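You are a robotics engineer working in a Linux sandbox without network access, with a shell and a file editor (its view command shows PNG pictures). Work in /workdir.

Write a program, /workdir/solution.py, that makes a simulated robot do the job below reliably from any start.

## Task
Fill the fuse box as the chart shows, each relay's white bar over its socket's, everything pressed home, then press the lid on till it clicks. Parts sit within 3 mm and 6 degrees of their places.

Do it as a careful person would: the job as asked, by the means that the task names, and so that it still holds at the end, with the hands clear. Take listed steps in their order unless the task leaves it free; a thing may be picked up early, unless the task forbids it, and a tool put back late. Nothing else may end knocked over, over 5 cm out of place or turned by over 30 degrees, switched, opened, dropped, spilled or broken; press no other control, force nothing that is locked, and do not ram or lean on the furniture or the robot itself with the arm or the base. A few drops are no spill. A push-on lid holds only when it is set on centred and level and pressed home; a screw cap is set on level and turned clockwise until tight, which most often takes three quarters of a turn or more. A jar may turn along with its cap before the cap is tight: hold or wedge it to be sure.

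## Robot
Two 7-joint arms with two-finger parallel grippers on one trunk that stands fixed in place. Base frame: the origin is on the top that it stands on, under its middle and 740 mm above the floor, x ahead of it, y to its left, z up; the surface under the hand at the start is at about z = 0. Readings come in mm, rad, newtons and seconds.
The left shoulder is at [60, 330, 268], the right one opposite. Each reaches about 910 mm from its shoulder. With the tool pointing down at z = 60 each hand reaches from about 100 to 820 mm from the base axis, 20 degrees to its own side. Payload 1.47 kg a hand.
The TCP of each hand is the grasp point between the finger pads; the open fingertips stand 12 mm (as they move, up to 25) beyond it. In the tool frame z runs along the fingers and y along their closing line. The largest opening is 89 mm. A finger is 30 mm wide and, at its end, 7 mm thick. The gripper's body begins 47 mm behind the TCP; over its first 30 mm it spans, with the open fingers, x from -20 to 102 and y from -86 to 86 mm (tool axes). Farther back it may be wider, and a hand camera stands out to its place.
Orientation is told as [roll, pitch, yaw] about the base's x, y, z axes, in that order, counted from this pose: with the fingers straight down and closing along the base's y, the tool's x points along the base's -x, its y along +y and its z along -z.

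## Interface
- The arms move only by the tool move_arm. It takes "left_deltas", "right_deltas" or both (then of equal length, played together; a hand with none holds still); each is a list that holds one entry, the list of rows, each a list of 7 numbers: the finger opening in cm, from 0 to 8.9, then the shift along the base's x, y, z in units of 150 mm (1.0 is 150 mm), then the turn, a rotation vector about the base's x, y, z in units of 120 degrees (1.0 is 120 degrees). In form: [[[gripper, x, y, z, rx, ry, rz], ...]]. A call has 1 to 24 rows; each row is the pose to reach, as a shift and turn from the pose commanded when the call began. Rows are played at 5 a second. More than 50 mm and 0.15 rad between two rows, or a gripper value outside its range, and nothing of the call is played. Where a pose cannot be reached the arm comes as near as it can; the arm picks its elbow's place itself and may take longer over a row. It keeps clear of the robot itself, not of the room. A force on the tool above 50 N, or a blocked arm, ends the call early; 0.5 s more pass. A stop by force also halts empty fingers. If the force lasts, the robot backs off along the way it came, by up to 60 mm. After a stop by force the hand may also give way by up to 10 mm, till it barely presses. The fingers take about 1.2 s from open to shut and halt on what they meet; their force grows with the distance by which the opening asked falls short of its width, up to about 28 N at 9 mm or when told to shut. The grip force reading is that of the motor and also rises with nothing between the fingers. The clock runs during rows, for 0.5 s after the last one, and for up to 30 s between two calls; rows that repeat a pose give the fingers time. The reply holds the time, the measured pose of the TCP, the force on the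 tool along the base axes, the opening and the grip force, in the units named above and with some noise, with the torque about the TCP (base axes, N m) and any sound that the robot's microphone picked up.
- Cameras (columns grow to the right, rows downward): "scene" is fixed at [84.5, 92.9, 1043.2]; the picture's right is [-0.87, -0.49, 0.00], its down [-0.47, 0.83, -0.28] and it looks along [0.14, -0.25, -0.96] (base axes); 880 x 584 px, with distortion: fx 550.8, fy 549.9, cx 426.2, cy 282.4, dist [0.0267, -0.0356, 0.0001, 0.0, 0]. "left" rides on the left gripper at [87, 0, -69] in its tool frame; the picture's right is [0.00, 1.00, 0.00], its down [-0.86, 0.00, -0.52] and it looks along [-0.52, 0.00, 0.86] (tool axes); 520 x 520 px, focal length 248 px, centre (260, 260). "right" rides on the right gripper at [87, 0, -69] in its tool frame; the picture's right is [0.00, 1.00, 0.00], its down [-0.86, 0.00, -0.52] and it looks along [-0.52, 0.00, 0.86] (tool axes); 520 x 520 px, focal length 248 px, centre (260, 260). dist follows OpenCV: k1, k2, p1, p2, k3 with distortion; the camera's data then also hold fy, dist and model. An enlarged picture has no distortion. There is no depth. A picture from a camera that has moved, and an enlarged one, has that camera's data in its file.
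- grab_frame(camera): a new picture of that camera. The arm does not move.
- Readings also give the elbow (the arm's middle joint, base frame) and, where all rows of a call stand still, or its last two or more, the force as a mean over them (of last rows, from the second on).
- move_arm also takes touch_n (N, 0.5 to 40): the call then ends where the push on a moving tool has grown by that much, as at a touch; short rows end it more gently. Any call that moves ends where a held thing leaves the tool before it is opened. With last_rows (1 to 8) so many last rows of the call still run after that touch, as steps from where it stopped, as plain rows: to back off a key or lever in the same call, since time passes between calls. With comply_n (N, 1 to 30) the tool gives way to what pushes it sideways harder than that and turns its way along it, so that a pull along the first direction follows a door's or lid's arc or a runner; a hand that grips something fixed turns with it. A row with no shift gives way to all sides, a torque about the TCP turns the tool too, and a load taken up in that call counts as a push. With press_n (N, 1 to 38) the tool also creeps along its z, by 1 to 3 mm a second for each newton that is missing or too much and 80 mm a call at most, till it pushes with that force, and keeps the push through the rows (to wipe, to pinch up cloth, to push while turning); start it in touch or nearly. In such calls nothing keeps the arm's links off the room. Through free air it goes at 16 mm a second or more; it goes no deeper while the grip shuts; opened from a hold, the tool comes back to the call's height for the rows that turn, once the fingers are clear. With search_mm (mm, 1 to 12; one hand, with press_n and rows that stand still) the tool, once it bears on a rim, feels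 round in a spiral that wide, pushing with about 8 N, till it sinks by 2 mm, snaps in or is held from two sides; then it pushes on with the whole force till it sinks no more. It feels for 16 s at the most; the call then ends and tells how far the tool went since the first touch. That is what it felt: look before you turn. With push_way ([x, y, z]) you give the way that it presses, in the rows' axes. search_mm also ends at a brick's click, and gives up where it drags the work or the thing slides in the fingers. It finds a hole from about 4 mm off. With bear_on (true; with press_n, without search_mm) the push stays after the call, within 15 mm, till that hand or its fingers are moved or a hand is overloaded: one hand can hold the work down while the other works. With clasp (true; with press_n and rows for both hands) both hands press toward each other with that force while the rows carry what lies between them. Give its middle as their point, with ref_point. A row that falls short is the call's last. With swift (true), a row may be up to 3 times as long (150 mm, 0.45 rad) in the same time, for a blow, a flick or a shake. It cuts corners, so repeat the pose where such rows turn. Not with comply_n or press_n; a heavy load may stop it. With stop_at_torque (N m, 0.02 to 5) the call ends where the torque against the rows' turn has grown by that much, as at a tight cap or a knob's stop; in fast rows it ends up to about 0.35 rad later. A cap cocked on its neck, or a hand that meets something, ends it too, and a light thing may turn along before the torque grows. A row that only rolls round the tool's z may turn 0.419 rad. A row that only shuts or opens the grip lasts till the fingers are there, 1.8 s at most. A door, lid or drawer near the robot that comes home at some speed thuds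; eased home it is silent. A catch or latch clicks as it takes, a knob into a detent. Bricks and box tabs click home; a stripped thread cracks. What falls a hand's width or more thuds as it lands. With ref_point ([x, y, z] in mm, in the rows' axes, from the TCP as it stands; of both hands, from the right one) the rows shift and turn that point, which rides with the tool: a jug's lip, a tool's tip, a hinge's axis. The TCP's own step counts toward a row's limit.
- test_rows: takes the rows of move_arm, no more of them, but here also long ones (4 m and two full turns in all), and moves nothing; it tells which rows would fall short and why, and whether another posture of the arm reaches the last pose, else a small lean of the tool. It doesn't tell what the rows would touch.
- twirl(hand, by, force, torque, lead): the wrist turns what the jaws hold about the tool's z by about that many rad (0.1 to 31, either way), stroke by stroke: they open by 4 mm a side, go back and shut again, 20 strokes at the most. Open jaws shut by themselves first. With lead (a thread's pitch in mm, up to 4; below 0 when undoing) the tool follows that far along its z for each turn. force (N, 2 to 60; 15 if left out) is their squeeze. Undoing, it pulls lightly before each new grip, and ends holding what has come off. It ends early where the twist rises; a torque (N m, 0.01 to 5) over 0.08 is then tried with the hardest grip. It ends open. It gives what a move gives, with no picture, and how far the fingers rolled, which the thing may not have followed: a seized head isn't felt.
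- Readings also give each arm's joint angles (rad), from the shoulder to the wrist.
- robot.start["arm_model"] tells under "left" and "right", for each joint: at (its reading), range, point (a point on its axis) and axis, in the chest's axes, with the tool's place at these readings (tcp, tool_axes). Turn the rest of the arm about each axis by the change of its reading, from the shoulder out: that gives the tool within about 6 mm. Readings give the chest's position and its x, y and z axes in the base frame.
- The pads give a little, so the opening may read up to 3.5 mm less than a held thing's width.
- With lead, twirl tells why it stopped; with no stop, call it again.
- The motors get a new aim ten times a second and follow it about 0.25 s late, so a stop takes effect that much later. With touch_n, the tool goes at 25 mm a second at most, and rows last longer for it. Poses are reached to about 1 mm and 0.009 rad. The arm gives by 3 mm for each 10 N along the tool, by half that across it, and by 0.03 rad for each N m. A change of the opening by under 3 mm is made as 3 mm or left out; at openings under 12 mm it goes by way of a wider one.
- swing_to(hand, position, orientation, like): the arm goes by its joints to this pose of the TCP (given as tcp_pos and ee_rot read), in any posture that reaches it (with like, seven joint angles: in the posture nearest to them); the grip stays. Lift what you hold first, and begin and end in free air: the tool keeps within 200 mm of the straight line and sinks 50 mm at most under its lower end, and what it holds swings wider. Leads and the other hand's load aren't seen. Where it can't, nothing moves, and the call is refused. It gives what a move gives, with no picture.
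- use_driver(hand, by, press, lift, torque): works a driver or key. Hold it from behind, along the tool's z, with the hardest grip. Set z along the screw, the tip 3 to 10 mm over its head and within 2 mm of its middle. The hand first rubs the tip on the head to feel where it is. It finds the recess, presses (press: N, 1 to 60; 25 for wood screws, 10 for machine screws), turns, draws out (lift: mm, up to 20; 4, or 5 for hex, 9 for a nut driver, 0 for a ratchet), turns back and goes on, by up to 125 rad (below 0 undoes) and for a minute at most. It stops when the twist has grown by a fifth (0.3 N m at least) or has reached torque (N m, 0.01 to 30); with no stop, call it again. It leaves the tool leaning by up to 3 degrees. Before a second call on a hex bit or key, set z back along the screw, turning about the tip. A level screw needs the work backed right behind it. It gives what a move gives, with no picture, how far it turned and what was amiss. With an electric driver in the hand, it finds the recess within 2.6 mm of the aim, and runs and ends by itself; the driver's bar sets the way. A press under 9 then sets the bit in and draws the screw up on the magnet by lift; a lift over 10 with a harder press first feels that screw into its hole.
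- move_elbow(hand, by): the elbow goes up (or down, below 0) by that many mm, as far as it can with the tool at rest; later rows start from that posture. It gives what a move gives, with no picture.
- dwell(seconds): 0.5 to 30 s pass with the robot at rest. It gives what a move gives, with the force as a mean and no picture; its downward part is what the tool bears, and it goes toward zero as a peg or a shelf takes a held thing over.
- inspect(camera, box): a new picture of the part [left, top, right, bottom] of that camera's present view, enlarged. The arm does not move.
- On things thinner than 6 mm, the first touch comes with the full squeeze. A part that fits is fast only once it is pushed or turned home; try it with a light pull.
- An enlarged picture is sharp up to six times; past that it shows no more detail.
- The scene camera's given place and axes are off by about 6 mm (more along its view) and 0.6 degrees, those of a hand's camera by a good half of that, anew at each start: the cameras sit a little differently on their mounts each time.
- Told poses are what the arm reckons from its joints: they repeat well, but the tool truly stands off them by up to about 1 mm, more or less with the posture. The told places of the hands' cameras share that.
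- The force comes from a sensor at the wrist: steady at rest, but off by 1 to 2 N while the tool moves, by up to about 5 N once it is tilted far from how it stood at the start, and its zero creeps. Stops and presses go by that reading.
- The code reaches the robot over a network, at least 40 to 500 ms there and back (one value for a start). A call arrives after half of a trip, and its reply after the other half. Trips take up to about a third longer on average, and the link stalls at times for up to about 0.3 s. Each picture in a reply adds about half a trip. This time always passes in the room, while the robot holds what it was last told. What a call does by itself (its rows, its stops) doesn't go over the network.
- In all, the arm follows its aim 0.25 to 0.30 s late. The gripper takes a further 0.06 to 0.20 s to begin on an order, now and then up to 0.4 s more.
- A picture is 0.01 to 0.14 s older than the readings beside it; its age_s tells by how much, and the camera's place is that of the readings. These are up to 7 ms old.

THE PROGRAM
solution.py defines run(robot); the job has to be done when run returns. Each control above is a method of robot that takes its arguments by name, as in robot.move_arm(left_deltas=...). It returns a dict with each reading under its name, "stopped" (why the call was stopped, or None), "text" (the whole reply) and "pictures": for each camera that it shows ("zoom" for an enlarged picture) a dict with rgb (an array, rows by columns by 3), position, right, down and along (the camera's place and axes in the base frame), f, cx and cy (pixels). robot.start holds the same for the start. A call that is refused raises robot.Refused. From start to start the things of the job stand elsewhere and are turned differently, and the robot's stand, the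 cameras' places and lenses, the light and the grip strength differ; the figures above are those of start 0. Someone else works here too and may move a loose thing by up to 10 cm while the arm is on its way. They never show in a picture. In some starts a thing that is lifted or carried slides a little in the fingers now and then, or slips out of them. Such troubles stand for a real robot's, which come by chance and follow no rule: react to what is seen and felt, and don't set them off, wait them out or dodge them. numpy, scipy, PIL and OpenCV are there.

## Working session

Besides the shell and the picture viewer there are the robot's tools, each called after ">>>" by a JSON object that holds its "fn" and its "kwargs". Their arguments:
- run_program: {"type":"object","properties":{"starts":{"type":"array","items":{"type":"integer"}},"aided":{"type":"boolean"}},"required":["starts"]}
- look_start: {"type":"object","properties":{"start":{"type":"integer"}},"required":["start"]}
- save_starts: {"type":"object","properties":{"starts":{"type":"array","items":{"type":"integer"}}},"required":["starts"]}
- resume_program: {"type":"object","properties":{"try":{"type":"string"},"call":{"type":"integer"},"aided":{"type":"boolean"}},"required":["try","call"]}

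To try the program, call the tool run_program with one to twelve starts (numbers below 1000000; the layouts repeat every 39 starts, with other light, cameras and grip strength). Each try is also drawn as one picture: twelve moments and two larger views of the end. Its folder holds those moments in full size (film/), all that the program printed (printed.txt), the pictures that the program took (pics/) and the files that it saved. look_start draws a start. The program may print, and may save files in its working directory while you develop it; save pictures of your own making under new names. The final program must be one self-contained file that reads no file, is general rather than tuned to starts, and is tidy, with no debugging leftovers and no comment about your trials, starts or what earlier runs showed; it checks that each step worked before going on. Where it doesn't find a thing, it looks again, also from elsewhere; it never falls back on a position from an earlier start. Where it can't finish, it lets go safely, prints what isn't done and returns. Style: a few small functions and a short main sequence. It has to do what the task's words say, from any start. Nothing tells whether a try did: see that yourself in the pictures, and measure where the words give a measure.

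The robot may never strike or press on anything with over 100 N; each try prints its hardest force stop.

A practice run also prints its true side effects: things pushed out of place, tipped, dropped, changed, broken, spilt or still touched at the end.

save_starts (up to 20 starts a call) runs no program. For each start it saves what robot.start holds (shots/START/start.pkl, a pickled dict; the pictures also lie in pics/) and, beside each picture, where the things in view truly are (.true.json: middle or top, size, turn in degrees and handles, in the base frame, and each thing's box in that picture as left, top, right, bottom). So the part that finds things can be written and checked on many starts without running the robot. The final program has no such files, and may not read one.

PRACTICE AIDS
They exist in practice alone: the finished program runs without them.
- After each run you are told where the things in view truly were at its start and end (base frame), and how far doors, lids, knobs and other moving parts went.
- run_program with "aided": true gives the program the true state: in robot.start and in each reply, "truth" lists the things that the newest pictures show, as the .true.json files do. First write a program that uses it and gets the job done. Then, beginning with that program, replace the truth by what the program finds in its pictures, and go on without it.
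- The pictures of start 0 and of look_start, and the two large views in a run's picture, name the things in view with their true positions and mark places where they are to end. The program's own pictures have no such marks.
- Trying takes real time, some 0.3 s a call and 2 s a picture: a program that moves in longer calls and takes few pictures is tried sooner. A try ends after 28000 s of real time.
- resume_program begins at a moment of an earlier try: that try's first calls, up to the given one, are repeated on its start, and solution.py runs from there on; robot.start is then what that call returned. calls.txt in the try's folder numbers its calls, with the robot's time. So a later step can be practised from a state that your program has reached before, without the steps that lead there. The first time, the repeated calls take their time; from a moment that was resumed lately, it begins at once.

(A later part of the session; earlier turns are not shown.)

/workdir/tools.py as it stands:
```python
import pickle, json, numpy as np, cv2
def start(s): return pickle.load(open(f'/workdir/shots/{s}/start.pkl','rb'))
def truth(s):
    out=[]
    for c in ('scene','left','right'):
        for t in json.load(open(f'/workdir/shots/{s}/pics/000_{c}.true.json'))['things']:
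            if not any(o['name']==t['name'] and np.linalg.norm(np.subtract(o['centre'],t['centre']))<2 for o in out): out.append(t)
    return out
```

```bash
cd /workdir; mkdir -p v; python3 -c "
from tools import *
for k in range(0,39,6):
    ims=[]
    for s in range(k,k+6):
        if s<39:
            im=start(s)['pictures']['scene']['rgb'][:,:,::-1].copy()
            cv2.putText(im,str(s),(10,30),0,1,(0,255,255),2)
        else: im=np.zeros_like(ims[0])
        ims.append(cv2.resize(im,(880,584)))
    M=np.vstack([np.hstack(ims[i:i+2]) for i in (0,2,4)])
    cv2.imwrite(f'v/m{k}.jpg',M,[1,92])
for s in range(39):
    d=start(s); print(s,{c:(p['rgb'].shape,p['f'],p.get('model'),p.get('dist')) for c,p in d['pictures'].items()}, d['left_tcp_pos'], d['right_tcp_pos'], d['chest position'])
" | cut -c1-330
```

```text
0 {'scene': ((584, 880, 3), 550.8, 'radial', array([ 0.0267, -0.0356,  0.0001,  0.    ,  0.    ])), 'right': ((520, 520, 3), 247.5, None, None), 'left': ((520, 520, 3), 247.5, None, None)} [388.9, 45.6, 312.4] [549.7, -329.7, 312.7] [-0.0, -0.1, 268.1]
1 {'scene': ((584, 880, 3), 546.8, 'radial', array([ 0.0267, -0.0356,  0.0001,  0.    ,  0.    ])), 'right': ((520, 520, 3), 247.5, None, None), 'left': ((520, 520, 3), 247.5, None, None)} [461.8, -29.1, 340.5] [418.4, -478.4, 329.0] [-0.1, 0.0, 268.0]
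2 {'scene': ((584, 880, 3), 798.8, 'radial', array([ 0.0267, -0.0356,  0.0001,  0.    ,  0.    ])), 'right': ((520, 520, 3), 247.5, None, None), 'left': ((520, 520, 3), 247.5, None, None)} [514.9, 101.2, 269.3] [354.8, -165.6, 351.6] [0.2, -0.0, 267.9]
3 {'scene': ((584, 880, 3), 608.1, 'radial', array([ 0.0267, -0.0356,  0.0001,  0.    ,  0.    ])), 'right': ((520, 520, 3), 247.5, None, None), 'left': ((520, 520, 3), 247.5, None, None)} [410.2, 213.8, 267.7] [549.8, -330.9, 267.6] [0.0, -0.1, 268.1]
4 {'scene': ((584, 880, 3), 523.9, 'radial', array([ 0.0267, -0.0356,  0.0001,  0.    ,  0.    ])), 'right': ((520, 520, 3), 247.5, None, None), 'left': ((520, 520, 3), 247.5, None, None)} [389.9, -38.7, 331.4] [388.9, -509.2, 276.2] [0.0, -0.0, 268.0]
5 {'scene': ((584, 880, 3), 635.0, 'radial', array([ 0.0267, -0.0356,  0.0001,  0.    ,  0.    ])), 'right': ((520, 520, 3), 247.5, None, None), 'left': ((520, 520, 3), 247.5, None, None)} [468.0, 211.7, 281.7] [363.0, -146.3, 318.1] [0.1, -0.2, 268.0]
6 {'scene': ((584, 880, 3), 710.5, 'radial', array([ 0.0267, -0.0356,  0.0001,  0.    ,  0.    ])), 'right': ((520, 520, 3), 247.5, None, None), 'left': ((520, 520, 3), 247.5, None, None)} [388.6, 46.3, 304.2] [381.8, -261.6, 314.5] [-0.1, -0.1, 268.0]
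7 {'scene': ((584, 880, 3), 770.7, 'radial', array([ 0.0267, -0.0356,  0.0001,  0.    ,  0.    ])), 'right': ((520, 520, 3), 247.5, None, None), 'left': ((520, 520, 3), 247.5, None, None)} [375.6, 111.3, 343.9] [646.3, -180.1, 216.2] [-0.0, -0.2, 268.2]
8 {'scene': ((584, 880, 3), 715.8, 'radial', array([ 0.0267, -0.0356,  0.0001,  0.    ,  0.    ])), 'right': ((520, 520, 3), 247.5, None, None), 'left': ((520, 520, 3), 247.5, None, None)} [422.7, 481.6, 285.8] [433.5, -329.9, 285.2] [0.0, -0.2, 268.1]
9 {'scene': ((584, 880, 3), 539.7, 'radial', array([ 0.0267, -0.0356,  0.0001,  0.    ,  0.    ])), 'right': ((520, 520, 3), 247.5, None, None), 'left': ((520, 520, 3), 247.5, None, None)} [451.0, 104.4, 251.6] [420.2, -266.1, 296.5] [0.1, -0.0, 268.1]
10 {'scene': ((584, 880, 3), 551.0, 'radial', array([ 0.0267, -0.0356,  0.0001,  0.    ,  0.    ])), 'right': ((520, 520, 3), 247.5, None, None), 'left': ((520, 520, 3), 247.5, None, None)} [462.8, 11.2, 342.5] [454.3, -405.1, 285.1] [0.0, 0.1, 268.1]
11 {'scene': ((584, 880, 3), 676.7, 'radial', array([ 0.0267, -0.0356,  0.0001,  0.    ,  0.    ])), 'right': ((520, 520, 3), 247.5, None, None), 'left': ((520, 520, 3), 247.5, None, None)} [390.5, 29.4, 303.3] [446.1, -270.4, 267.1] [-0.2, -0.3, 268.0]
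12 {'scene': ((584, 880, 3), 584.6, 'radial', array([ 0.0267, -0.0356,  0.0001,  0.    ,  0.    ])), 'right': ((520, 520, 3), 247.5, None, None), 'left': ((520, 520, 3), 247.5, None, None)} [509.9, 24.1, 332.2] [446.1, -397.4, 301.4] [0.2, 0.0, 267.9]
13 {'scene': ((584, 880, 3), 672.9, 'radial', array([ 0.0267, -0.0356,  0.0001,  0.    ,  0.    ])), 'right': ((520, 520, 3), 247.5, None, None), 'left': ((520, 520, 3), 247.5, None, None)} [461.8, 31.1, 312.8] [355.7, -341.3, 348.4] [-0.0, 0.1, 267.9]
14 {'scene': ((584, 880, 3), 536.8, 'radial', array([ 0.0267, -0.0356,  0.0001,  0.    ,  0.    ])), 'right': ((520, 520, 3), 247.5, None, None), 'left': ((520, 520, 3), 247.5, None, None)} [384.9, -72.6, 349.1] [382.9, -513.7, 329.0] [-0.2, -0.0, 267.8]
15 {'scene': ((584, 880, 3), 627.3, 'radial', array([ 0.0267, -0.0356,  0.0001,  0.    ,  0.    ])), 'right': ((520, 520, 3), 247.5, None, None), 'left': ((520, 520, 3), 247.5, None, None)} [514.3, -11.3, 285.6] [355.3, -296.5, 339.1] [0.1, 0.1, 268.0]
16 {'scene': ((584, 880, 3), 798.8, 'radial', array([ 0.0267, -0.0356,  0.0001,  0.    ,  0.    ])), 'right': ((520, 520, 3), 247.5, None, None), 'left': ((520, 520, 3), 247.5, None, None)} [391.3, 247.5, 275.7] [376.5, -108.0, 309.7] [-0.2, -0.2, 268.0]
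17 {'scene': ((584, 880, 3), 537.2, 'radial', array([ 0.0267, -0.0356,  0.0001,  0.    ,  0.    ])), 'right': ((520, 520, 3), 247.5, None, None), 'left': ((520, 520, 3), 247.5, None, None)} [504.8, 434.0, 272.6] [461.7, 28.9, 307.0] [-0.0, 0.1, 267.8]
18 {'scene': ((584, 880, 3), 635.2, 'radial', array([ 0.0267, -0.0356,  0.0001,  0.    ,  0.    ])), 'right': ((520, 520, 3), 247.5, None, None), 'left': ((520, 520, 3), 247.5, None, None)} [420.0, 195.2, 314.5] [411.2, -212.2, 273.2] [0.0, 0.0, 268.0]
19 {'scene': ((584, 880, 3), 792.0, 'radial', array([ 0.0267, -0.0356,  0.0001,  0.    ,  0.    ])), 'right': ((520, 520, 3), 247.5, None, None), 'left': ((520, 520, 3), 247.5, None, None)} [436.6, 153.3, 259.1] [420.7, -192.5, 298.7] [-0.2, -0.1, 268.1]
20 {'scene': ((584, 880, 3), 634.9, 'radial', array([ 0.0267, -0.0356,  0.0001,  0.    ,  0.    ])), 'right': ((520, 520, 3), 247.5, None, None), 'left': ((520, 520, 3), 247.5, None, None)} [388.2, -52.0, 295.4] [366.1, -464.3, 344.6] [-0.0, 0.0, 267.9]
21 {'scene': ((584, 880, 3), 744.8, 'radial', array([ 0.0267, -0.0356,  0.0001,  0.    ,  0.    ])), 'right': ((520, 520, 3), 247.5, None, None), 'left': ((520, 520, 3), 247.5, None, None)} [503.6, 19.3, 302.9] [394.2, -354.5, 293.9] [0.0, 0.1, 268.1]
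22 {'scene': ((584, 880, 3), 798.8, 'radial', array([ 0.0267, -0.0356,  0.0001,  0.    ,  0.    ])), 'right': ((520, 520, 3), 247.5, None, None), 'left': ((520, 520, 3), 247.5, None, None)} [450.0, 107.0, 256.9] [549.4, -330.2, 257.0] [0.0, -0.1, 267.9]
23 {'scene': ((584, 880, 3), 688.6, 'radial', array([ 0.0267, -0.0356,  0.0001,  0.    ,  0.    ])), 'right': ((520, 520, 3), 247.5, None, None), 'left': ((520, 520, 3), 247.5, None, None)} [388.2, 50.4, 289.4] [438.1, -278.1, 252.3] [-0.0, -0.2, 267.9]
24 {'scene': ((584, 880, 3), 650.7, 'radial', array([ 0.0267, -0.0356,  0.0001,  0.    ,  0.    ])), 'right': ((520, 520, 3), 247.5, None, None), 'left': ((520, 520, 3), 247.5, None, None)} [407.8, 219.6, 285.7] [363.2, -145.7, 337.4] [0.1, 0.1, 268.1]
25 {'scene': ((584, 880, 3), 778.7, 'radial', array([ 0.0267, -0.0356,  0.0001,  0.    ,  0.    ])), 'right': ((520, 520, 3), 247.5, None, None), 'left': ((520, 520, 3), 247.5, None, None)} [461.3, 34.2, 224.5] [359.5, -291.4, 327.6] [0.2, 0.0, 267.9]
26 {'scene': ((584, 880, 3), 606.5, 'radial', array([ 0.0267, -0.0356,  0.0001,  0.    ,  0.    ])), 'right': ((520, 520, 3), 247.5, None, None), 'left': ((520, 520, 3), 247.5, None, None)} [462.6, -6.7, 352.1] [340.8, -526.5, 355.3] [-0.0, -0.1, 268.1]
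27 {'scene': ((584, 880, 3), 798.8, 'radial', array([ 0.0267, -0.0356,  0.0001,  0.    ,  0.    ])), 'right': ((520, 520, 3), 247.5, None, None), 'left': ((520, 520, 3), 247.5, None, None)} [436.8, 153.0, 268.8] [439.9, -275.3, 315.0] [0.1, -0.1, 268.0]
28 {'scene': ((584, 880, 3), 678.5, 'radial', array([ 0.0267, -0.0356,  0.0001,  0.    ,  0.    ])), 'right': ((520, 520, 3), 247.5, None, None), 'left': ((520, 520, 3), 247.5, None, None)} [68.2, 730.3, 347.0] [462.9, 3.2, 328.4] [-0.0, -0.0, 268.0]
29 {'scene': ((584, 880, 3), 798.8, 'radial', array([ 0.0267, -0.0356,  0.0001,  0.    ,  0.    ])), 'right': ((520, 520, 3), 247.5, None, None), 'left': ((520, 520, 3), 247.5, None, None)} [388.0, -55.0, 321.6] [350.3, -403.1, 332.1] [-0.1, 0.0, 268.2]
30 {'scene': ((584, 880, 3), 798.8, 'radial', array([ 0.0267, -0.0356,  0.0001,  0.    ,  0.    ])), 'right': ((520, 520, 3), 247.5, None, None), 'left': ((520, 520, 3), 247.5, None, None)} [462.4, 13.5, 329.1] [384.1, -371.1, 299.8] [0.1, -0.1, 268.0]
31 {'scene': ((584, 880, 3), 547.1, 'radial', array([ 0.0267, -0.0356,  0.0001,  0.    ,  0.    ])), 'right': ((520, 520, 3), 247.5, None, None), 'left': ((520, 520, 3), 247.5, None, None)} [405.9, 381.3, 311.6] [552.7, -83.3, 278.1] [0.1, 0.2, 268.1]
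32 {'scene': ((584, 880, 3), 534.8, 'radial', array([ 0.0267, -0.0356,  0.0001,  0.    ,  0.    ])), 'right': ((520, 520, 3), 247.5, None, None), 'left': ((520, 520, 3), 247.5, None, None)} [462.4, -14.9, 310.6] [383.1, -477.6, 354.7] [-0.1, 0.0, 268.0]
33 {'scene': ((584, 880, 3), 798.8, 'radial', array([ 0.0267, -0.0356,  0.0001,  0.    ,  0.    ])), 'right': ((520, 520, 3), 247.5, None, None), 'left': ((520, 520, 3), 247.5, None, None)} [68.7, 730.5, 345.4] [460.8, 39.0, 259.0] [0.0, -0.0, 267.8]
34 {'scene': ((584, 880, 3), 777.1, 'radial', array([ 0.0267, -0.0356,  0.0001,  0.    ,  0.    ])), 'right': ((520, 520, 3), 247.5, None, None), 'left': ((520, 520, 3), 247.5, None, None)} [382.5, 81.2, 287.4] [420.3, -288.0, 325.0] [-0.0, -0.0, 268.1]
35 {'scene': ((584, 880, 3), 761.5, 'radial', array([ 0.0267, -0.0356,  0.0001,  0.    ,  0.    ])), 'right': ((520, 520, 3), 247.5, None, None), 'left': ((520, 520, 3), 247.5, None, None)} [383.0, 82.1, 317.5] [390.9, -247.4, 325.1] [0.0, -0.2, 268.1]
36 {'scene': ((584, 880, 3), 702.9, 'radial', array([ 0.0267, -0.0356,  0.0001,  0.    ,  0.    ])), 'right': ((520, 520, 3), 247.5, None, None), 'left': ((520, 520, 3), 247.5, None, None)} [471.3, 226.6, 253.9] [446.9, -119.8, 249.2] [-0.1, -0.1, 268.1]
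37 {'scene': ((584, 880, 3), 594.0, 'radial', array([ 0.0267, -0.0356,  0.0001,  0.    ,  0.    ])), 'right': ((520, 520, 3), 247.5, None, None), 'left': ((520, 520, 3), 247.5, None, None)} [454.1, 90.1, 266.9] [421.7, -327.9, 257.6] [0.3, 0.0, 268.1]
38 {'scene': ((584, 880, 3), 783.8, 'radial', array([ 0.0267, -0.0356,  0.0001,  0.    ,  0.    ])), 'right': ((520, 520, 3), 247.5, None, None), 'left': ((520, 520, 3), 247.5, None, None)} [385.9, 68.0, 285.7] [464.3, -359.7, 267.2] [-0.0, 0.1, 267.9]
```

View /workdir/v/m0.jpg

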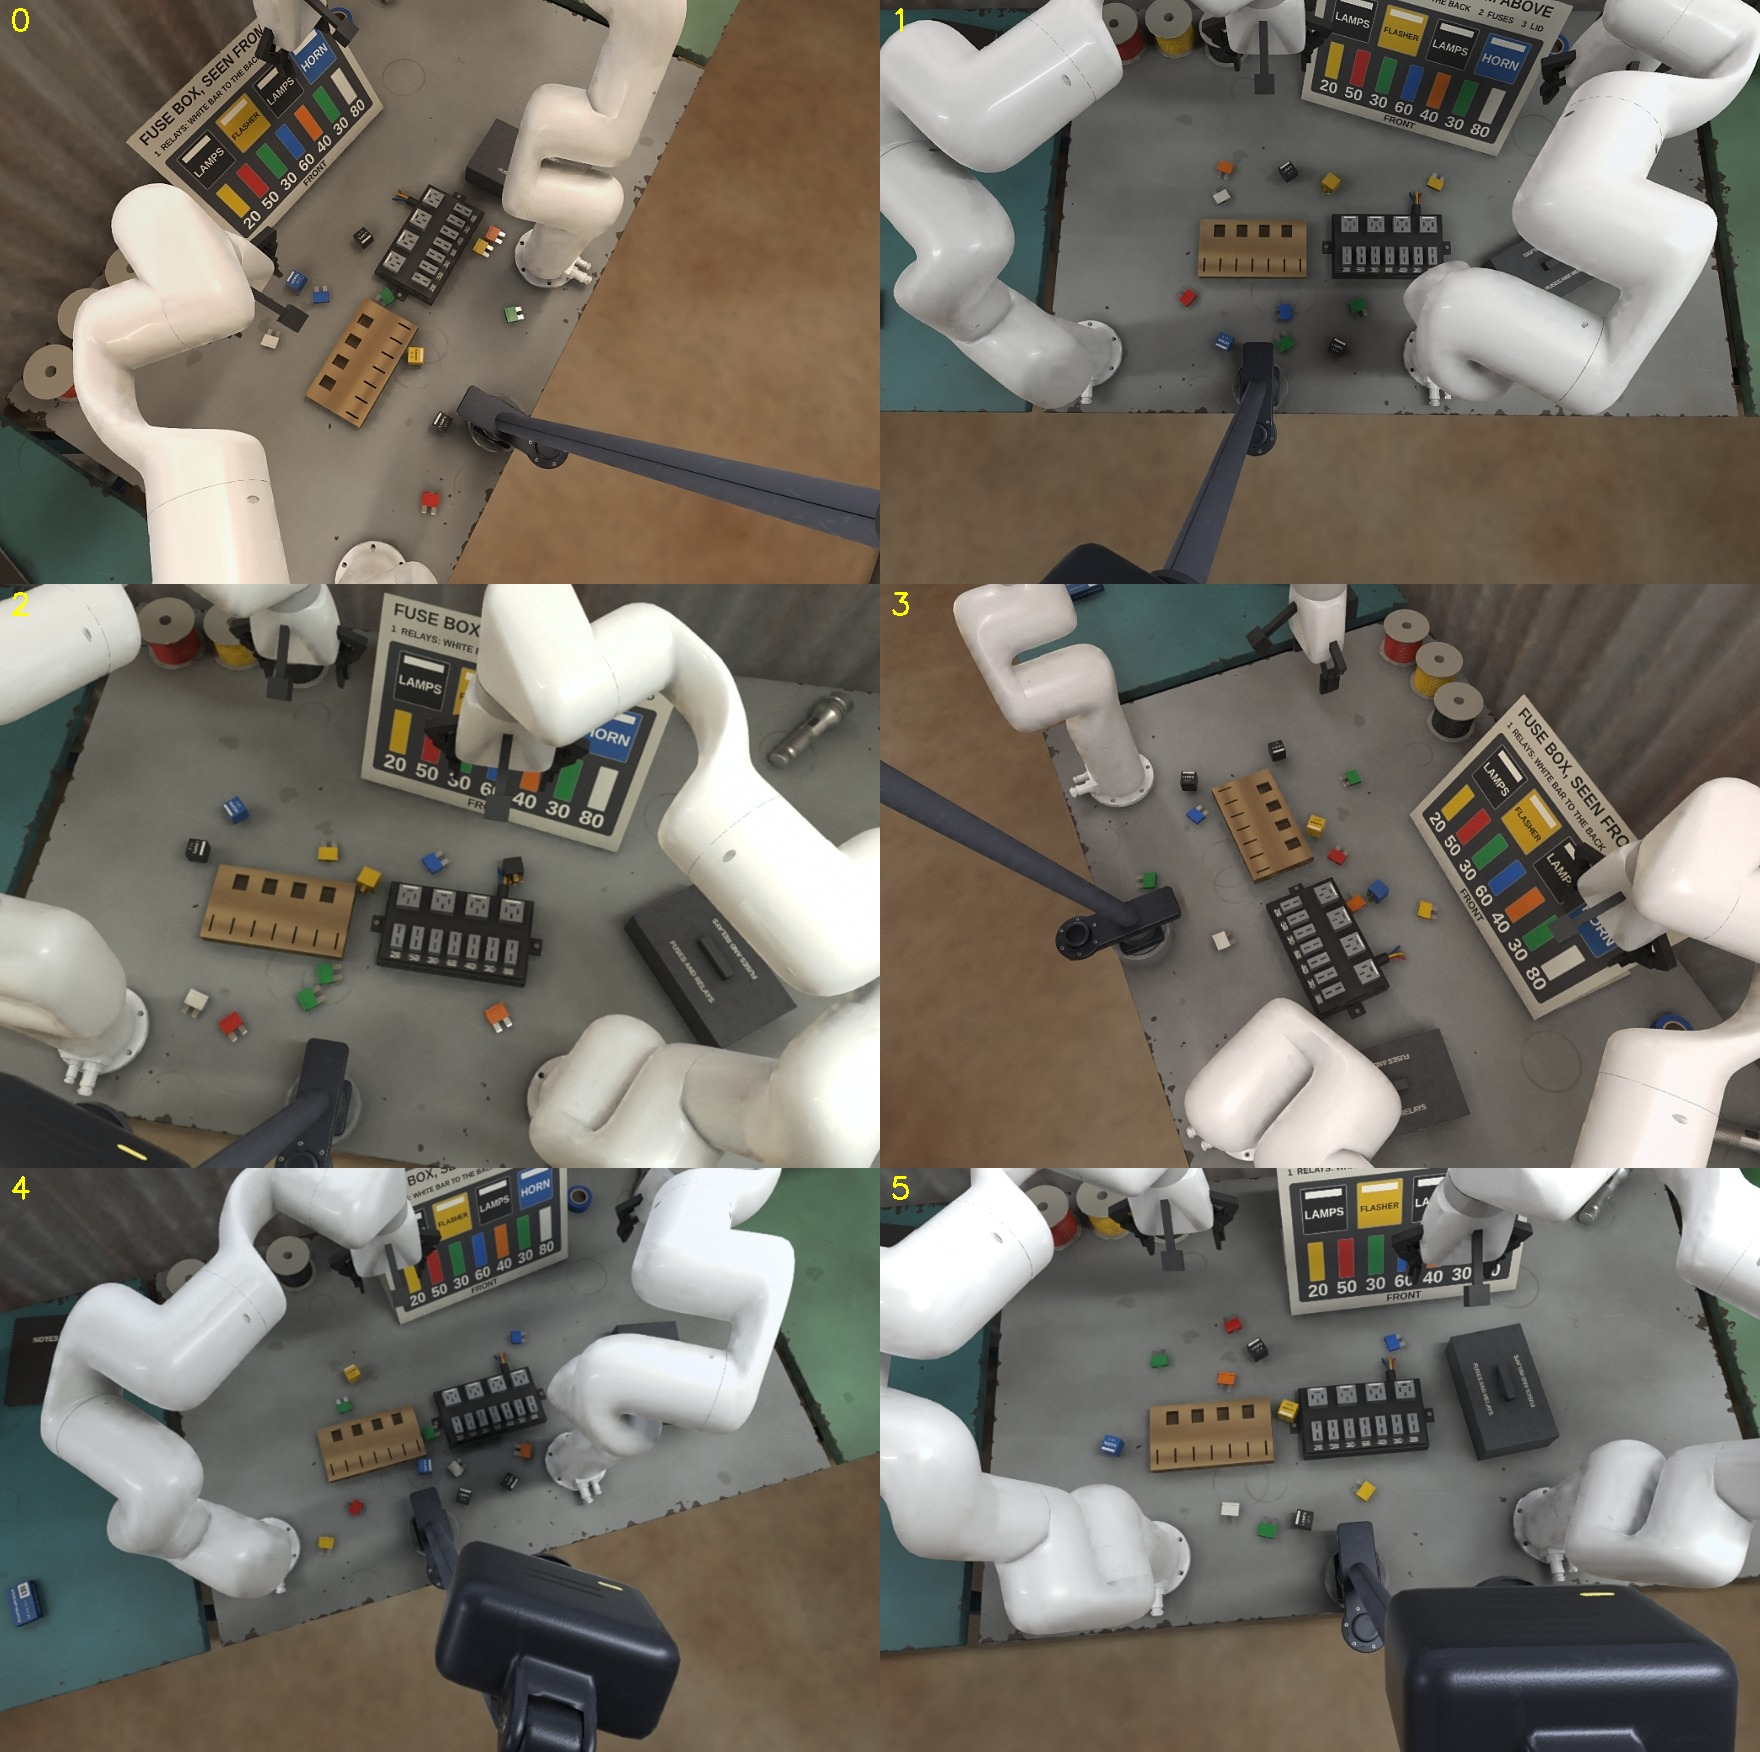

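View /workdir/v/m6.jpg

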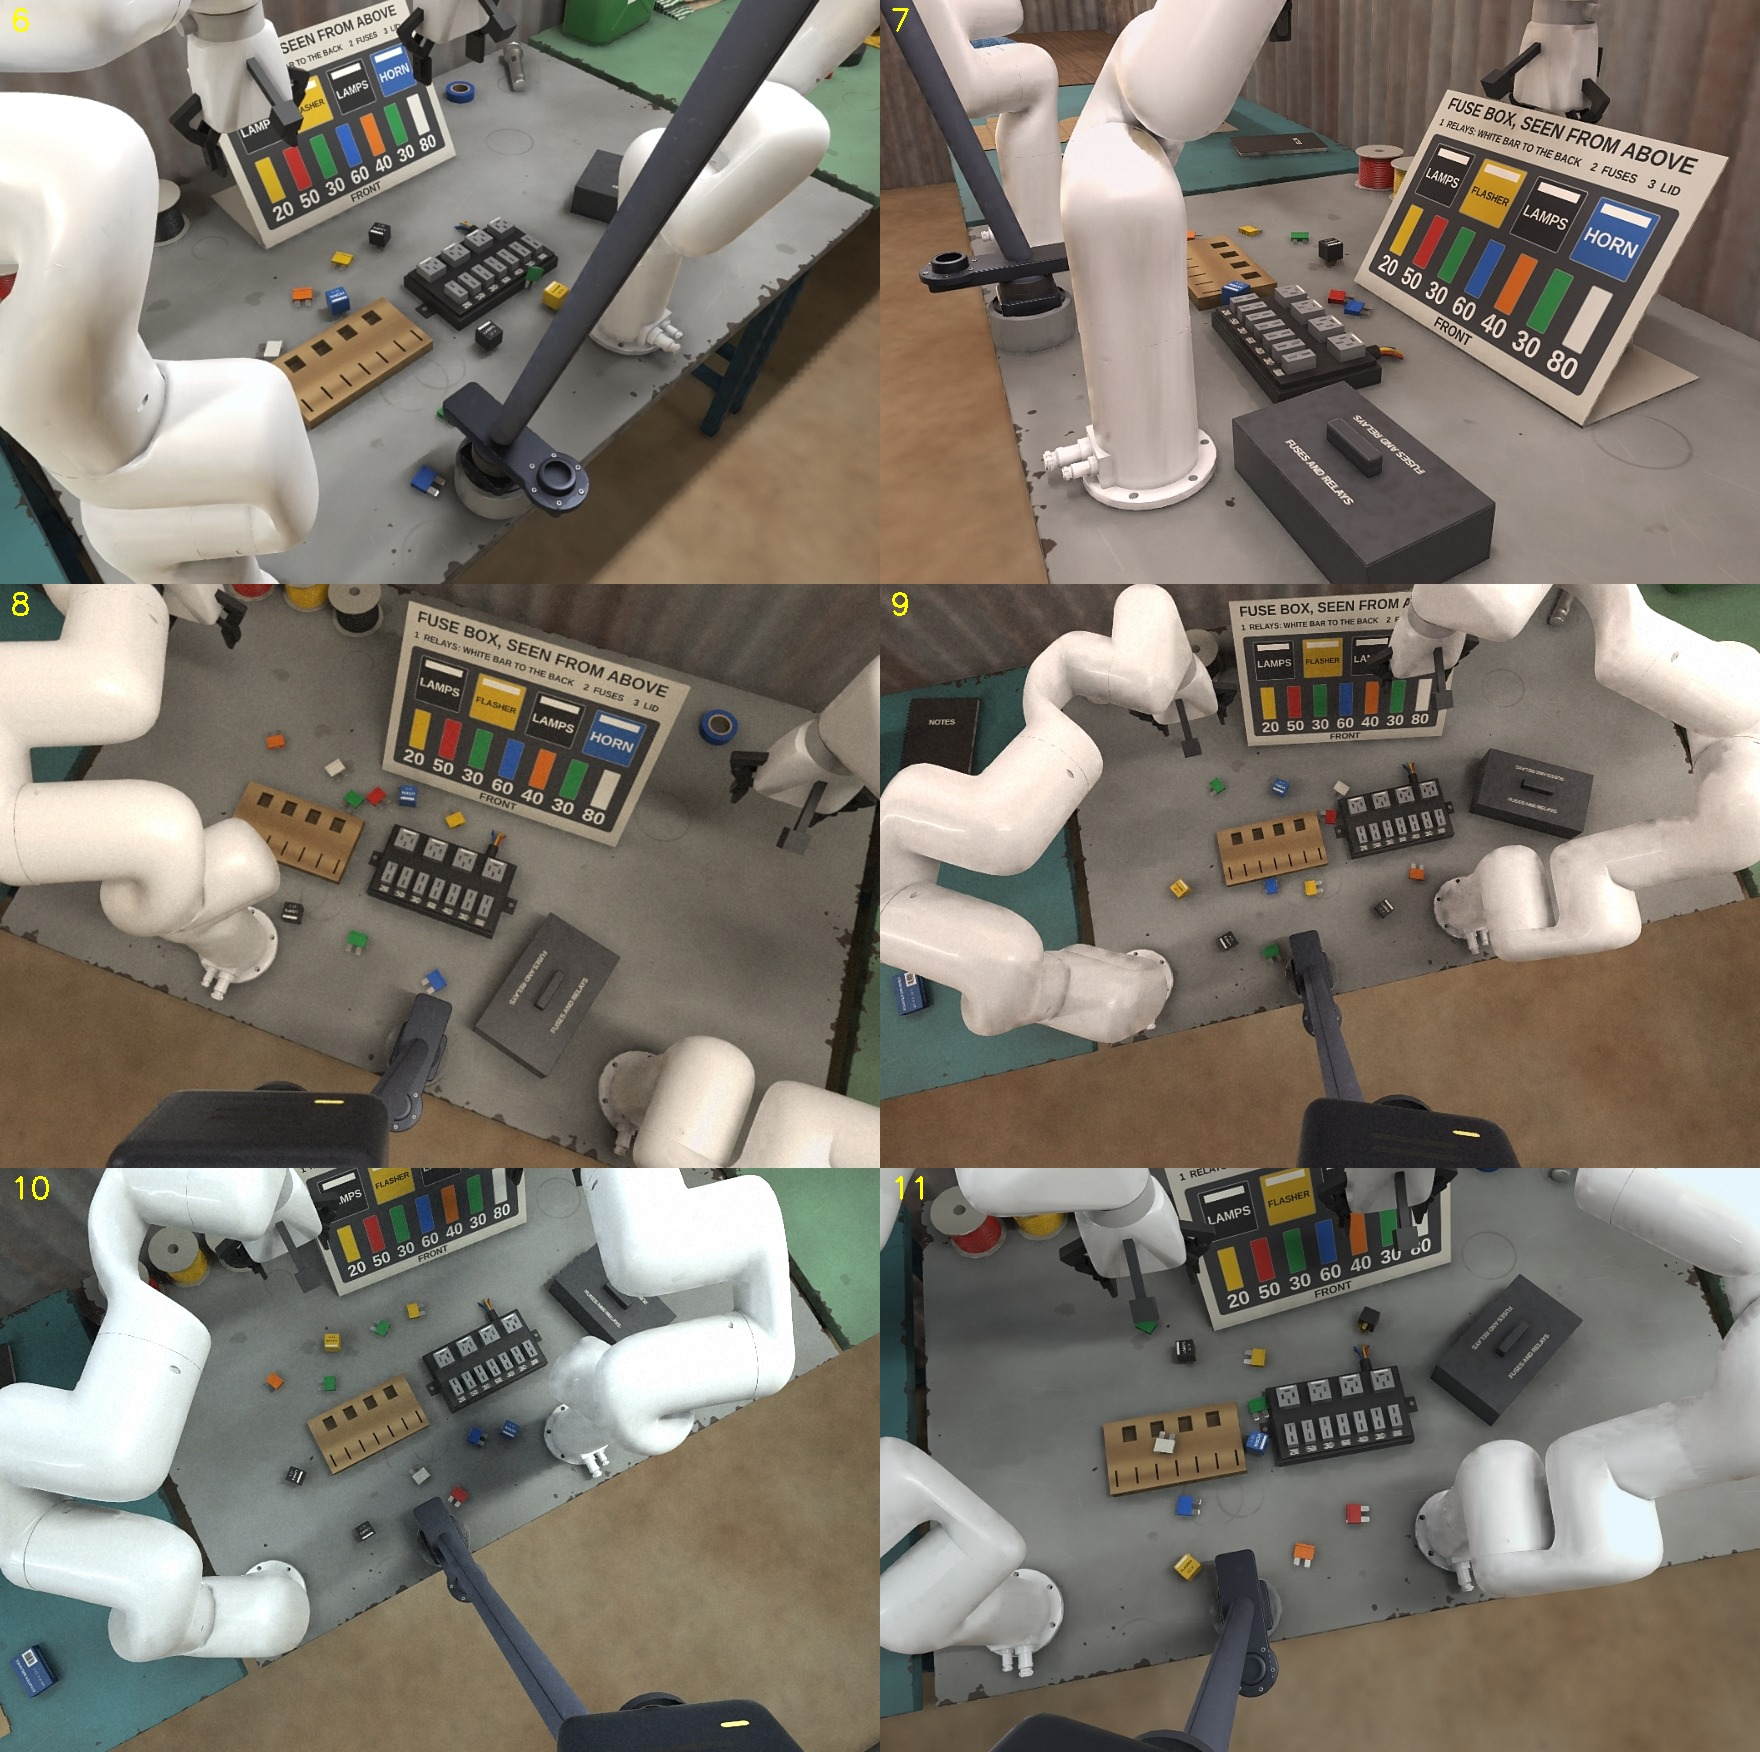

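View /workdir/v/m12.jpg

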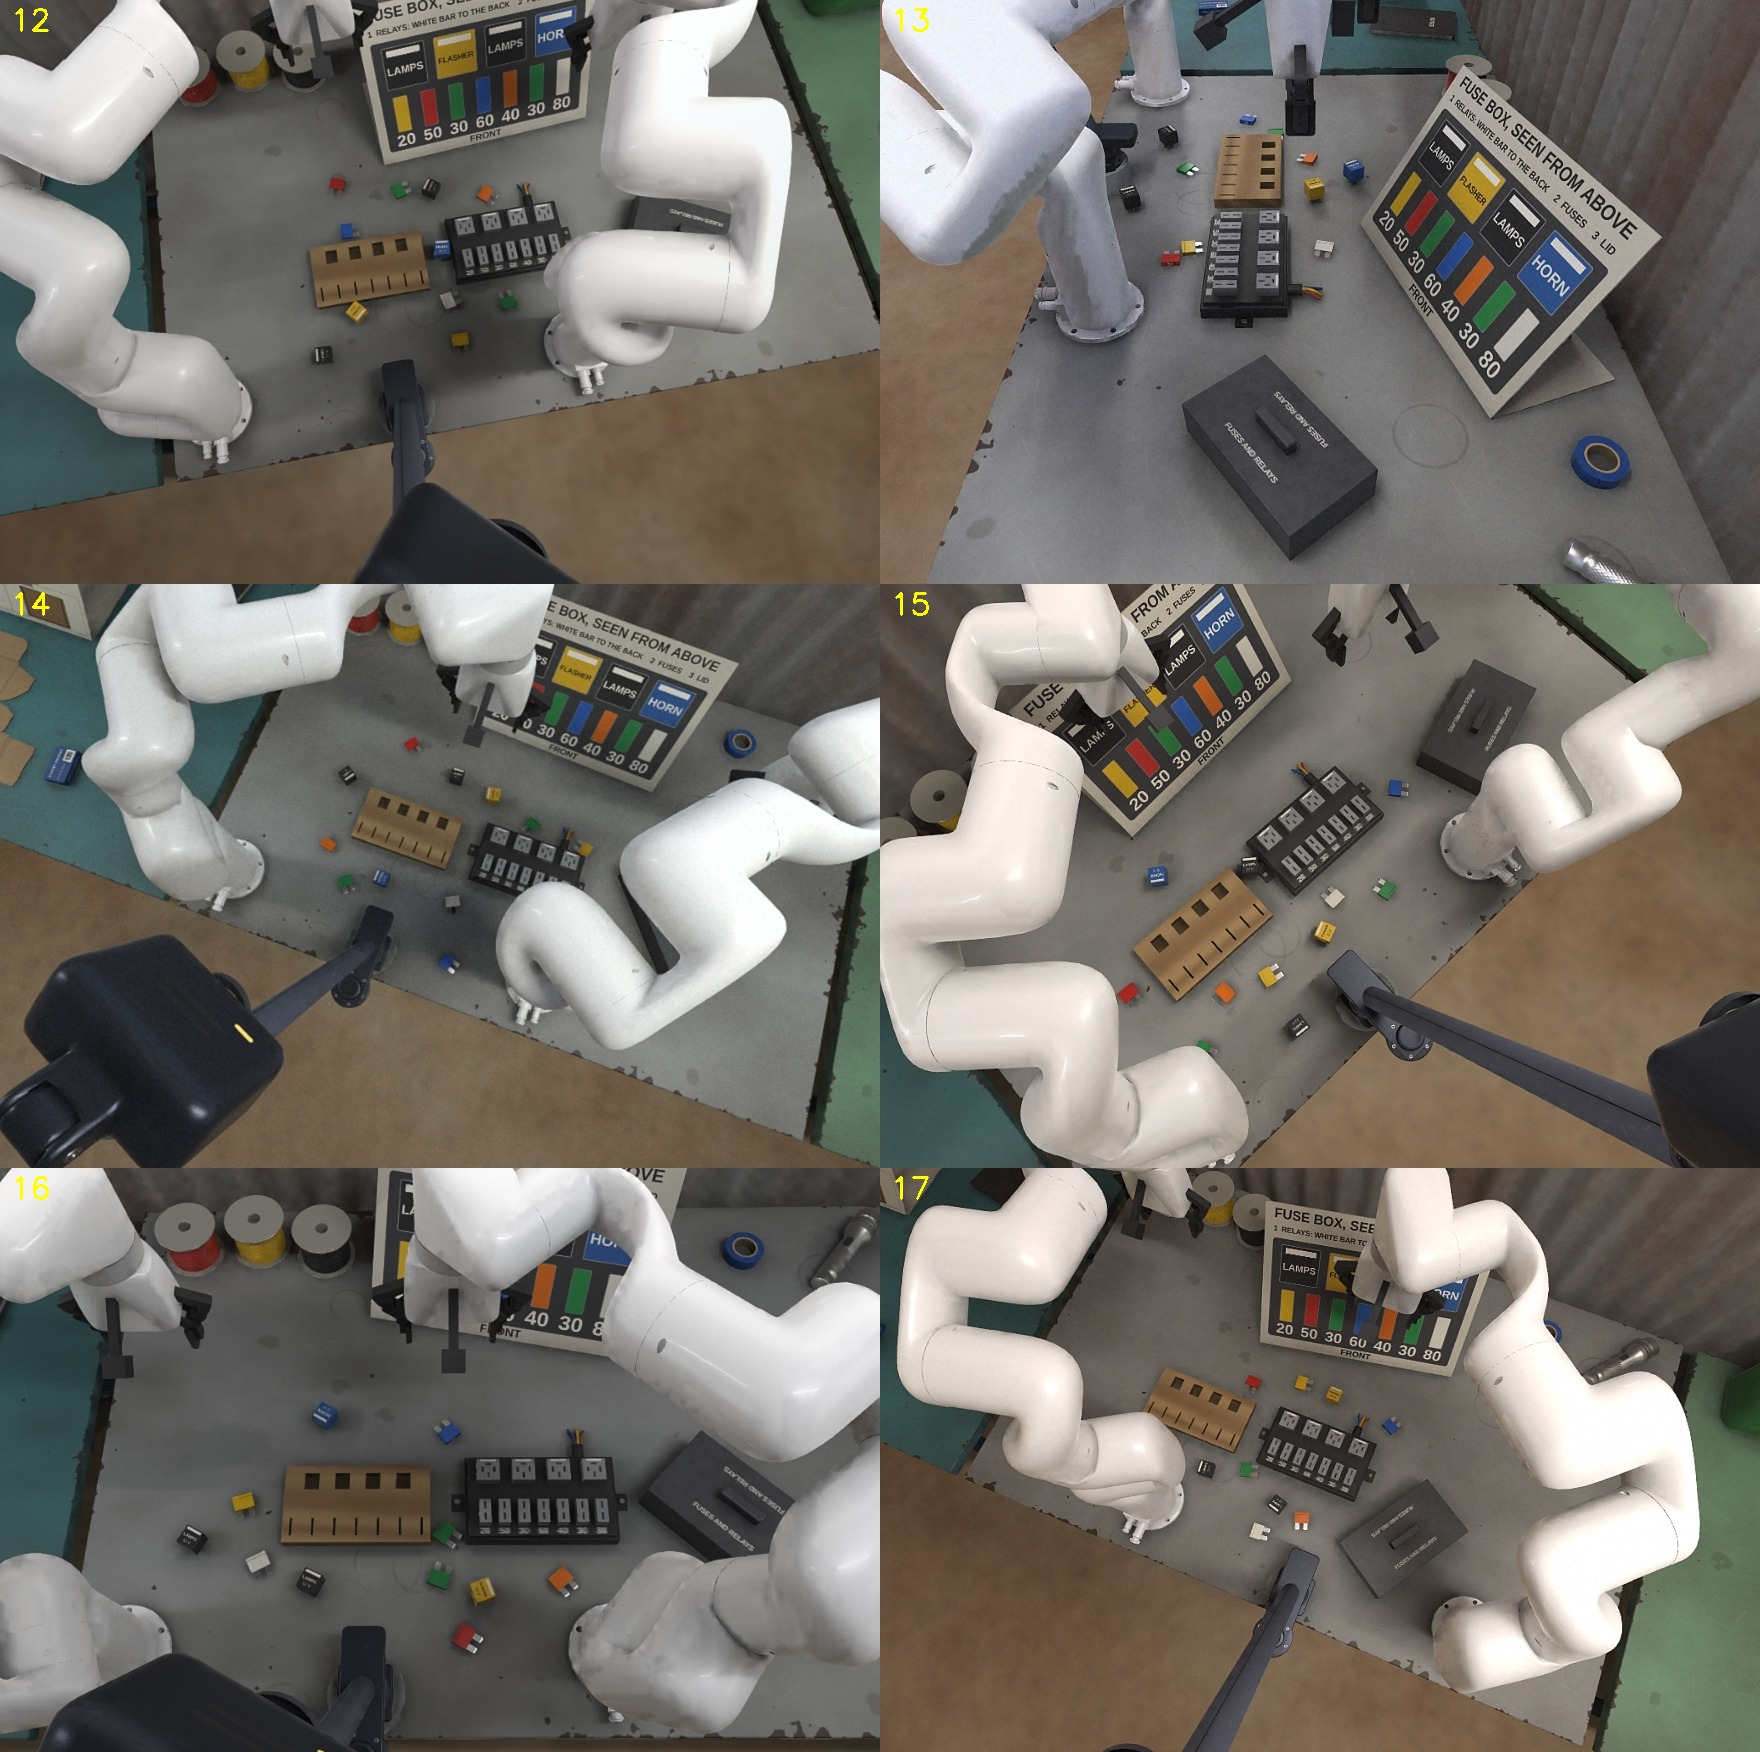

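View /workdir/v/m24.jpg

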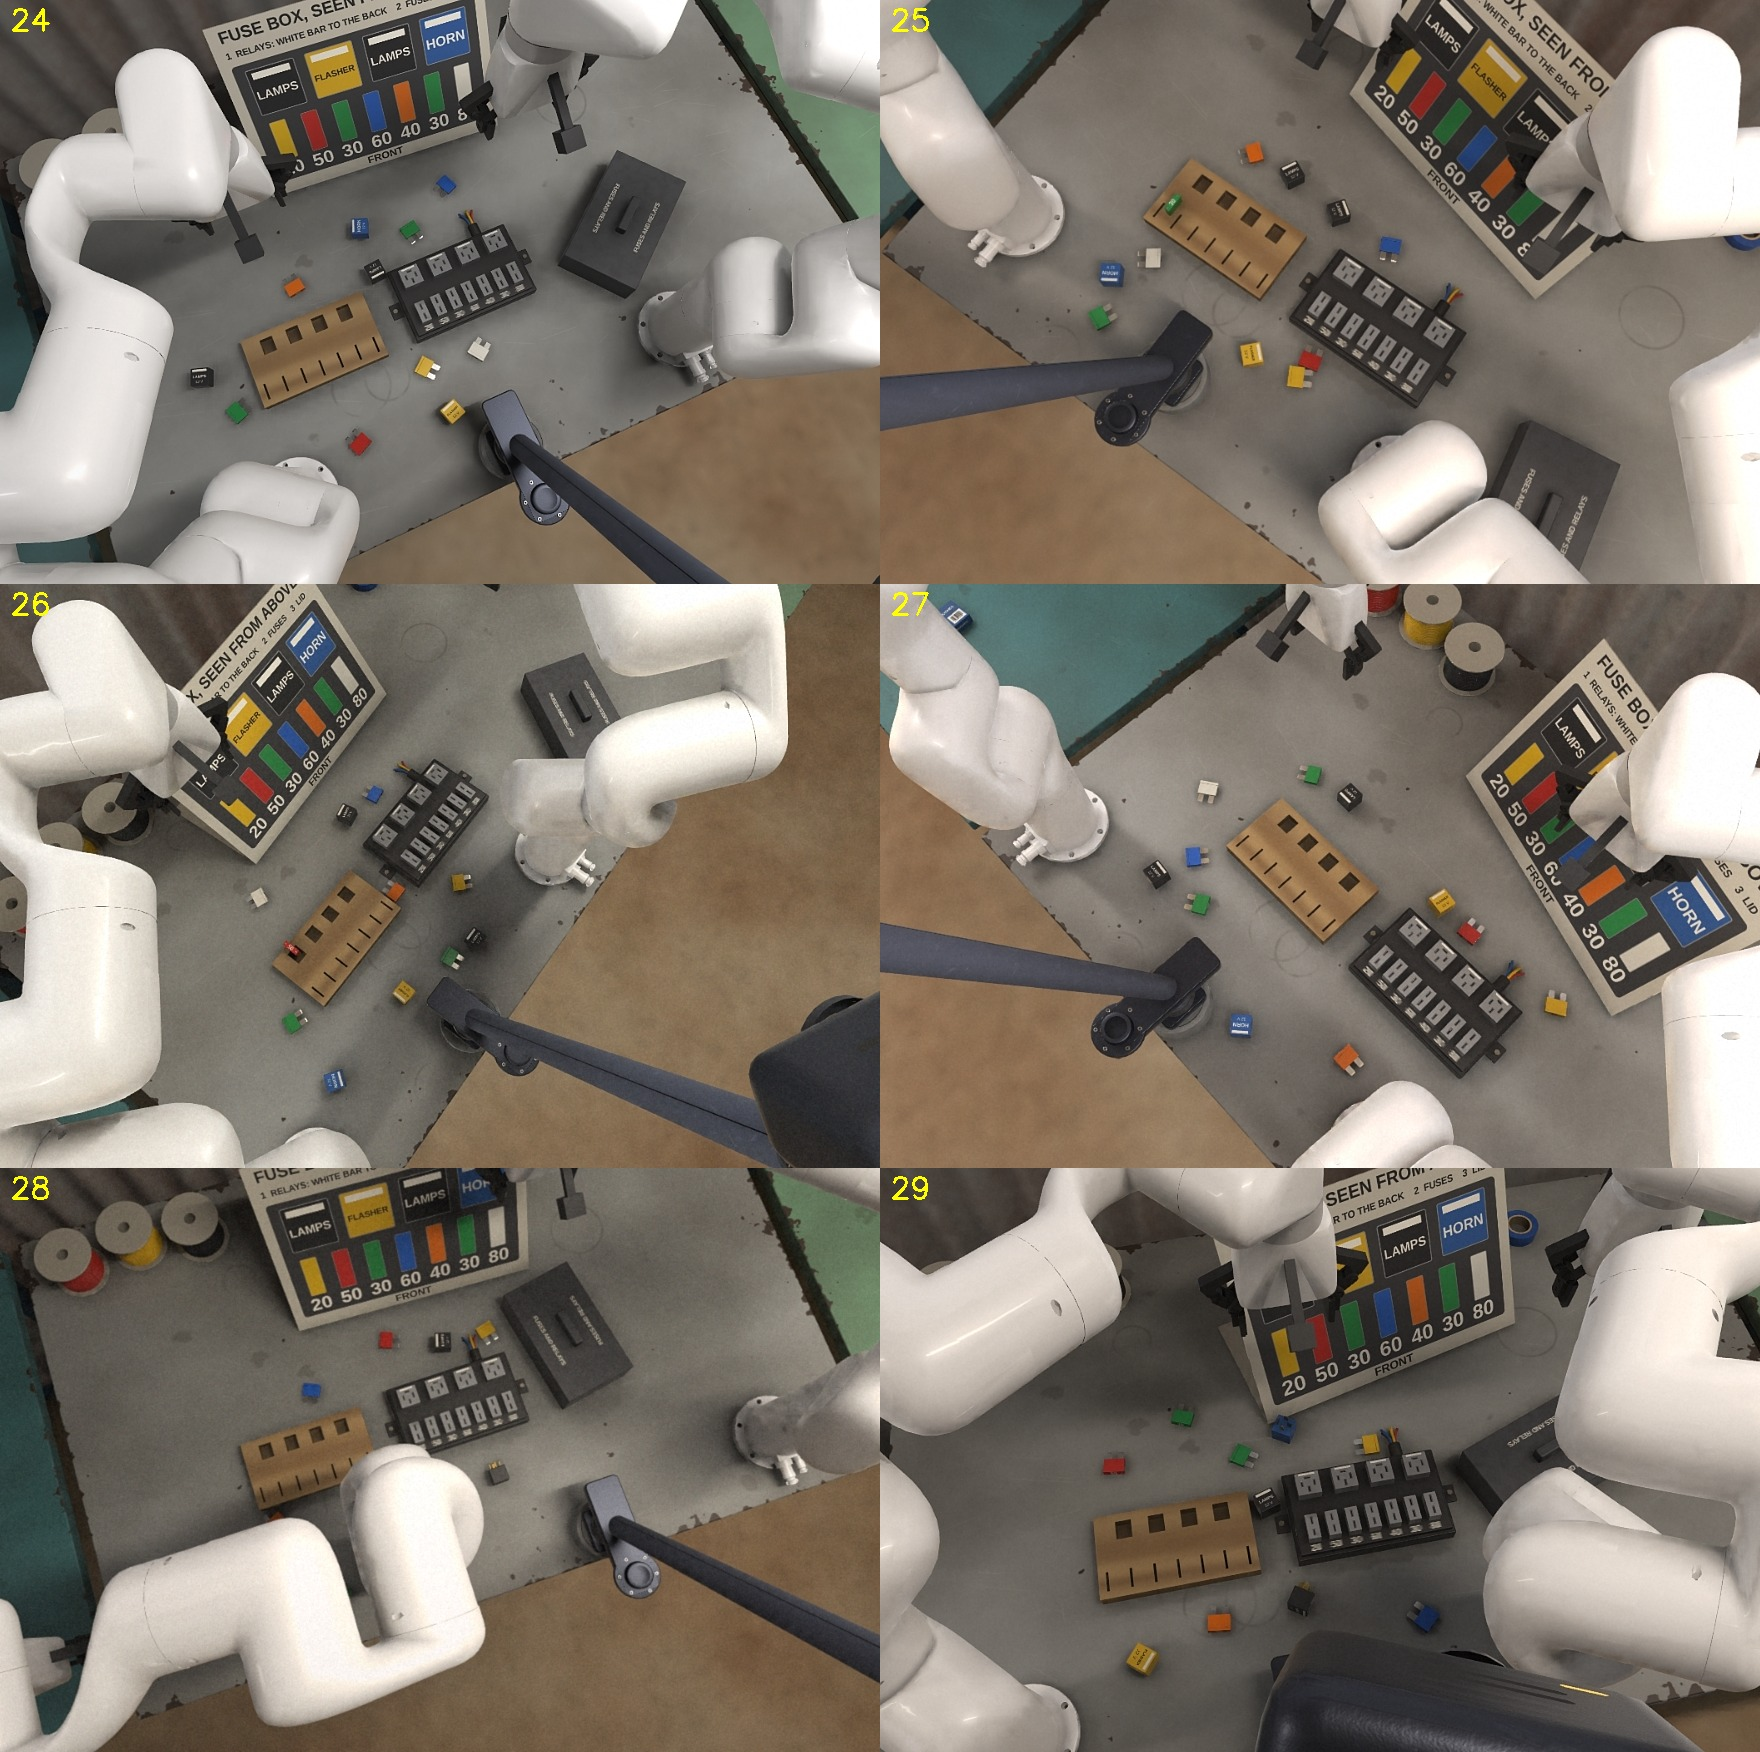

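```bash
cd /workdir; cat > solution.py <<'E'
import numpy as np, time, os, pickle
from scipy.spatial.transform import Rotation as Rot
def run(robot):
    print(os.getcwd(), os.path.exists('/workdir/tools.py'), os.cpu_count(), [a for a in dir(robot) if not a.startswith('_')])
    print([ (t['name'],t['centre']) for t in robot.start['truth']] if isinstance(robot.start['truth'],list) else robot.start['truth'])
    def T(name,f,**k):
        t=time.time(); r=f(**k); print(name, round(time.time()-t,2), r.get('clock'), list(r.get('pictures',{})), r['text'][:0]); return r
    r=T('swing',robot.swing_to,hand='left',position=[350,400,300],orientation=[0,0,0]); print(r['text'], list(r))
    r=T('swing',robot.swing_to,hand='right',position=[300,-210,130],orientation=[0,0,0])
    r=T('move',robot.move_arm,right_deltas=[[[8.9,0,0,0,0,0,0]]]); print(r['text'], list(r))
    r=T('grab',robot.grab_frame,camera='right'); print(r['text'], list(r))
    r=T('insp',robot.inspect,camera='right',box=[100,0,420,320]); print(r['text'], {k:(v if k!='rgb' else v.shape) for k,v in r['pictures']['zoom'].items()})
    r=T('insp',robot.inspect,camera='right',box=[200,100,320,220]); print(r['text'], {k:(v if k!='rgb' else v.shape) for k,v in r['pictures']['zoom'].items()})
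    r=T('insp',robot.inspect,camera='right',box=[0,0,520,520]); print(r['text'], {k:(v if k!='rgb' else v.shape) for k,v in r['pictures']['zoom'].items()})
    r=T('insp',robot.inspect,camera='scene',box=[300,150,600,350]); print(r['text'], {k:(v if k!='rgb' else v.shape) for k,v in r['pictures']['zoom'].items()})
    r=T('test',robot.test_rows,right_deltas=[[[8.9,-1,1,0,0,0,0],[8.9,-2,1.4,-0.5,0,0,0]]]); print(r)
    r=T('dwell',robot.dwell,seconds=0.5); print(r['text'])
E
```

```text
(no output)
```

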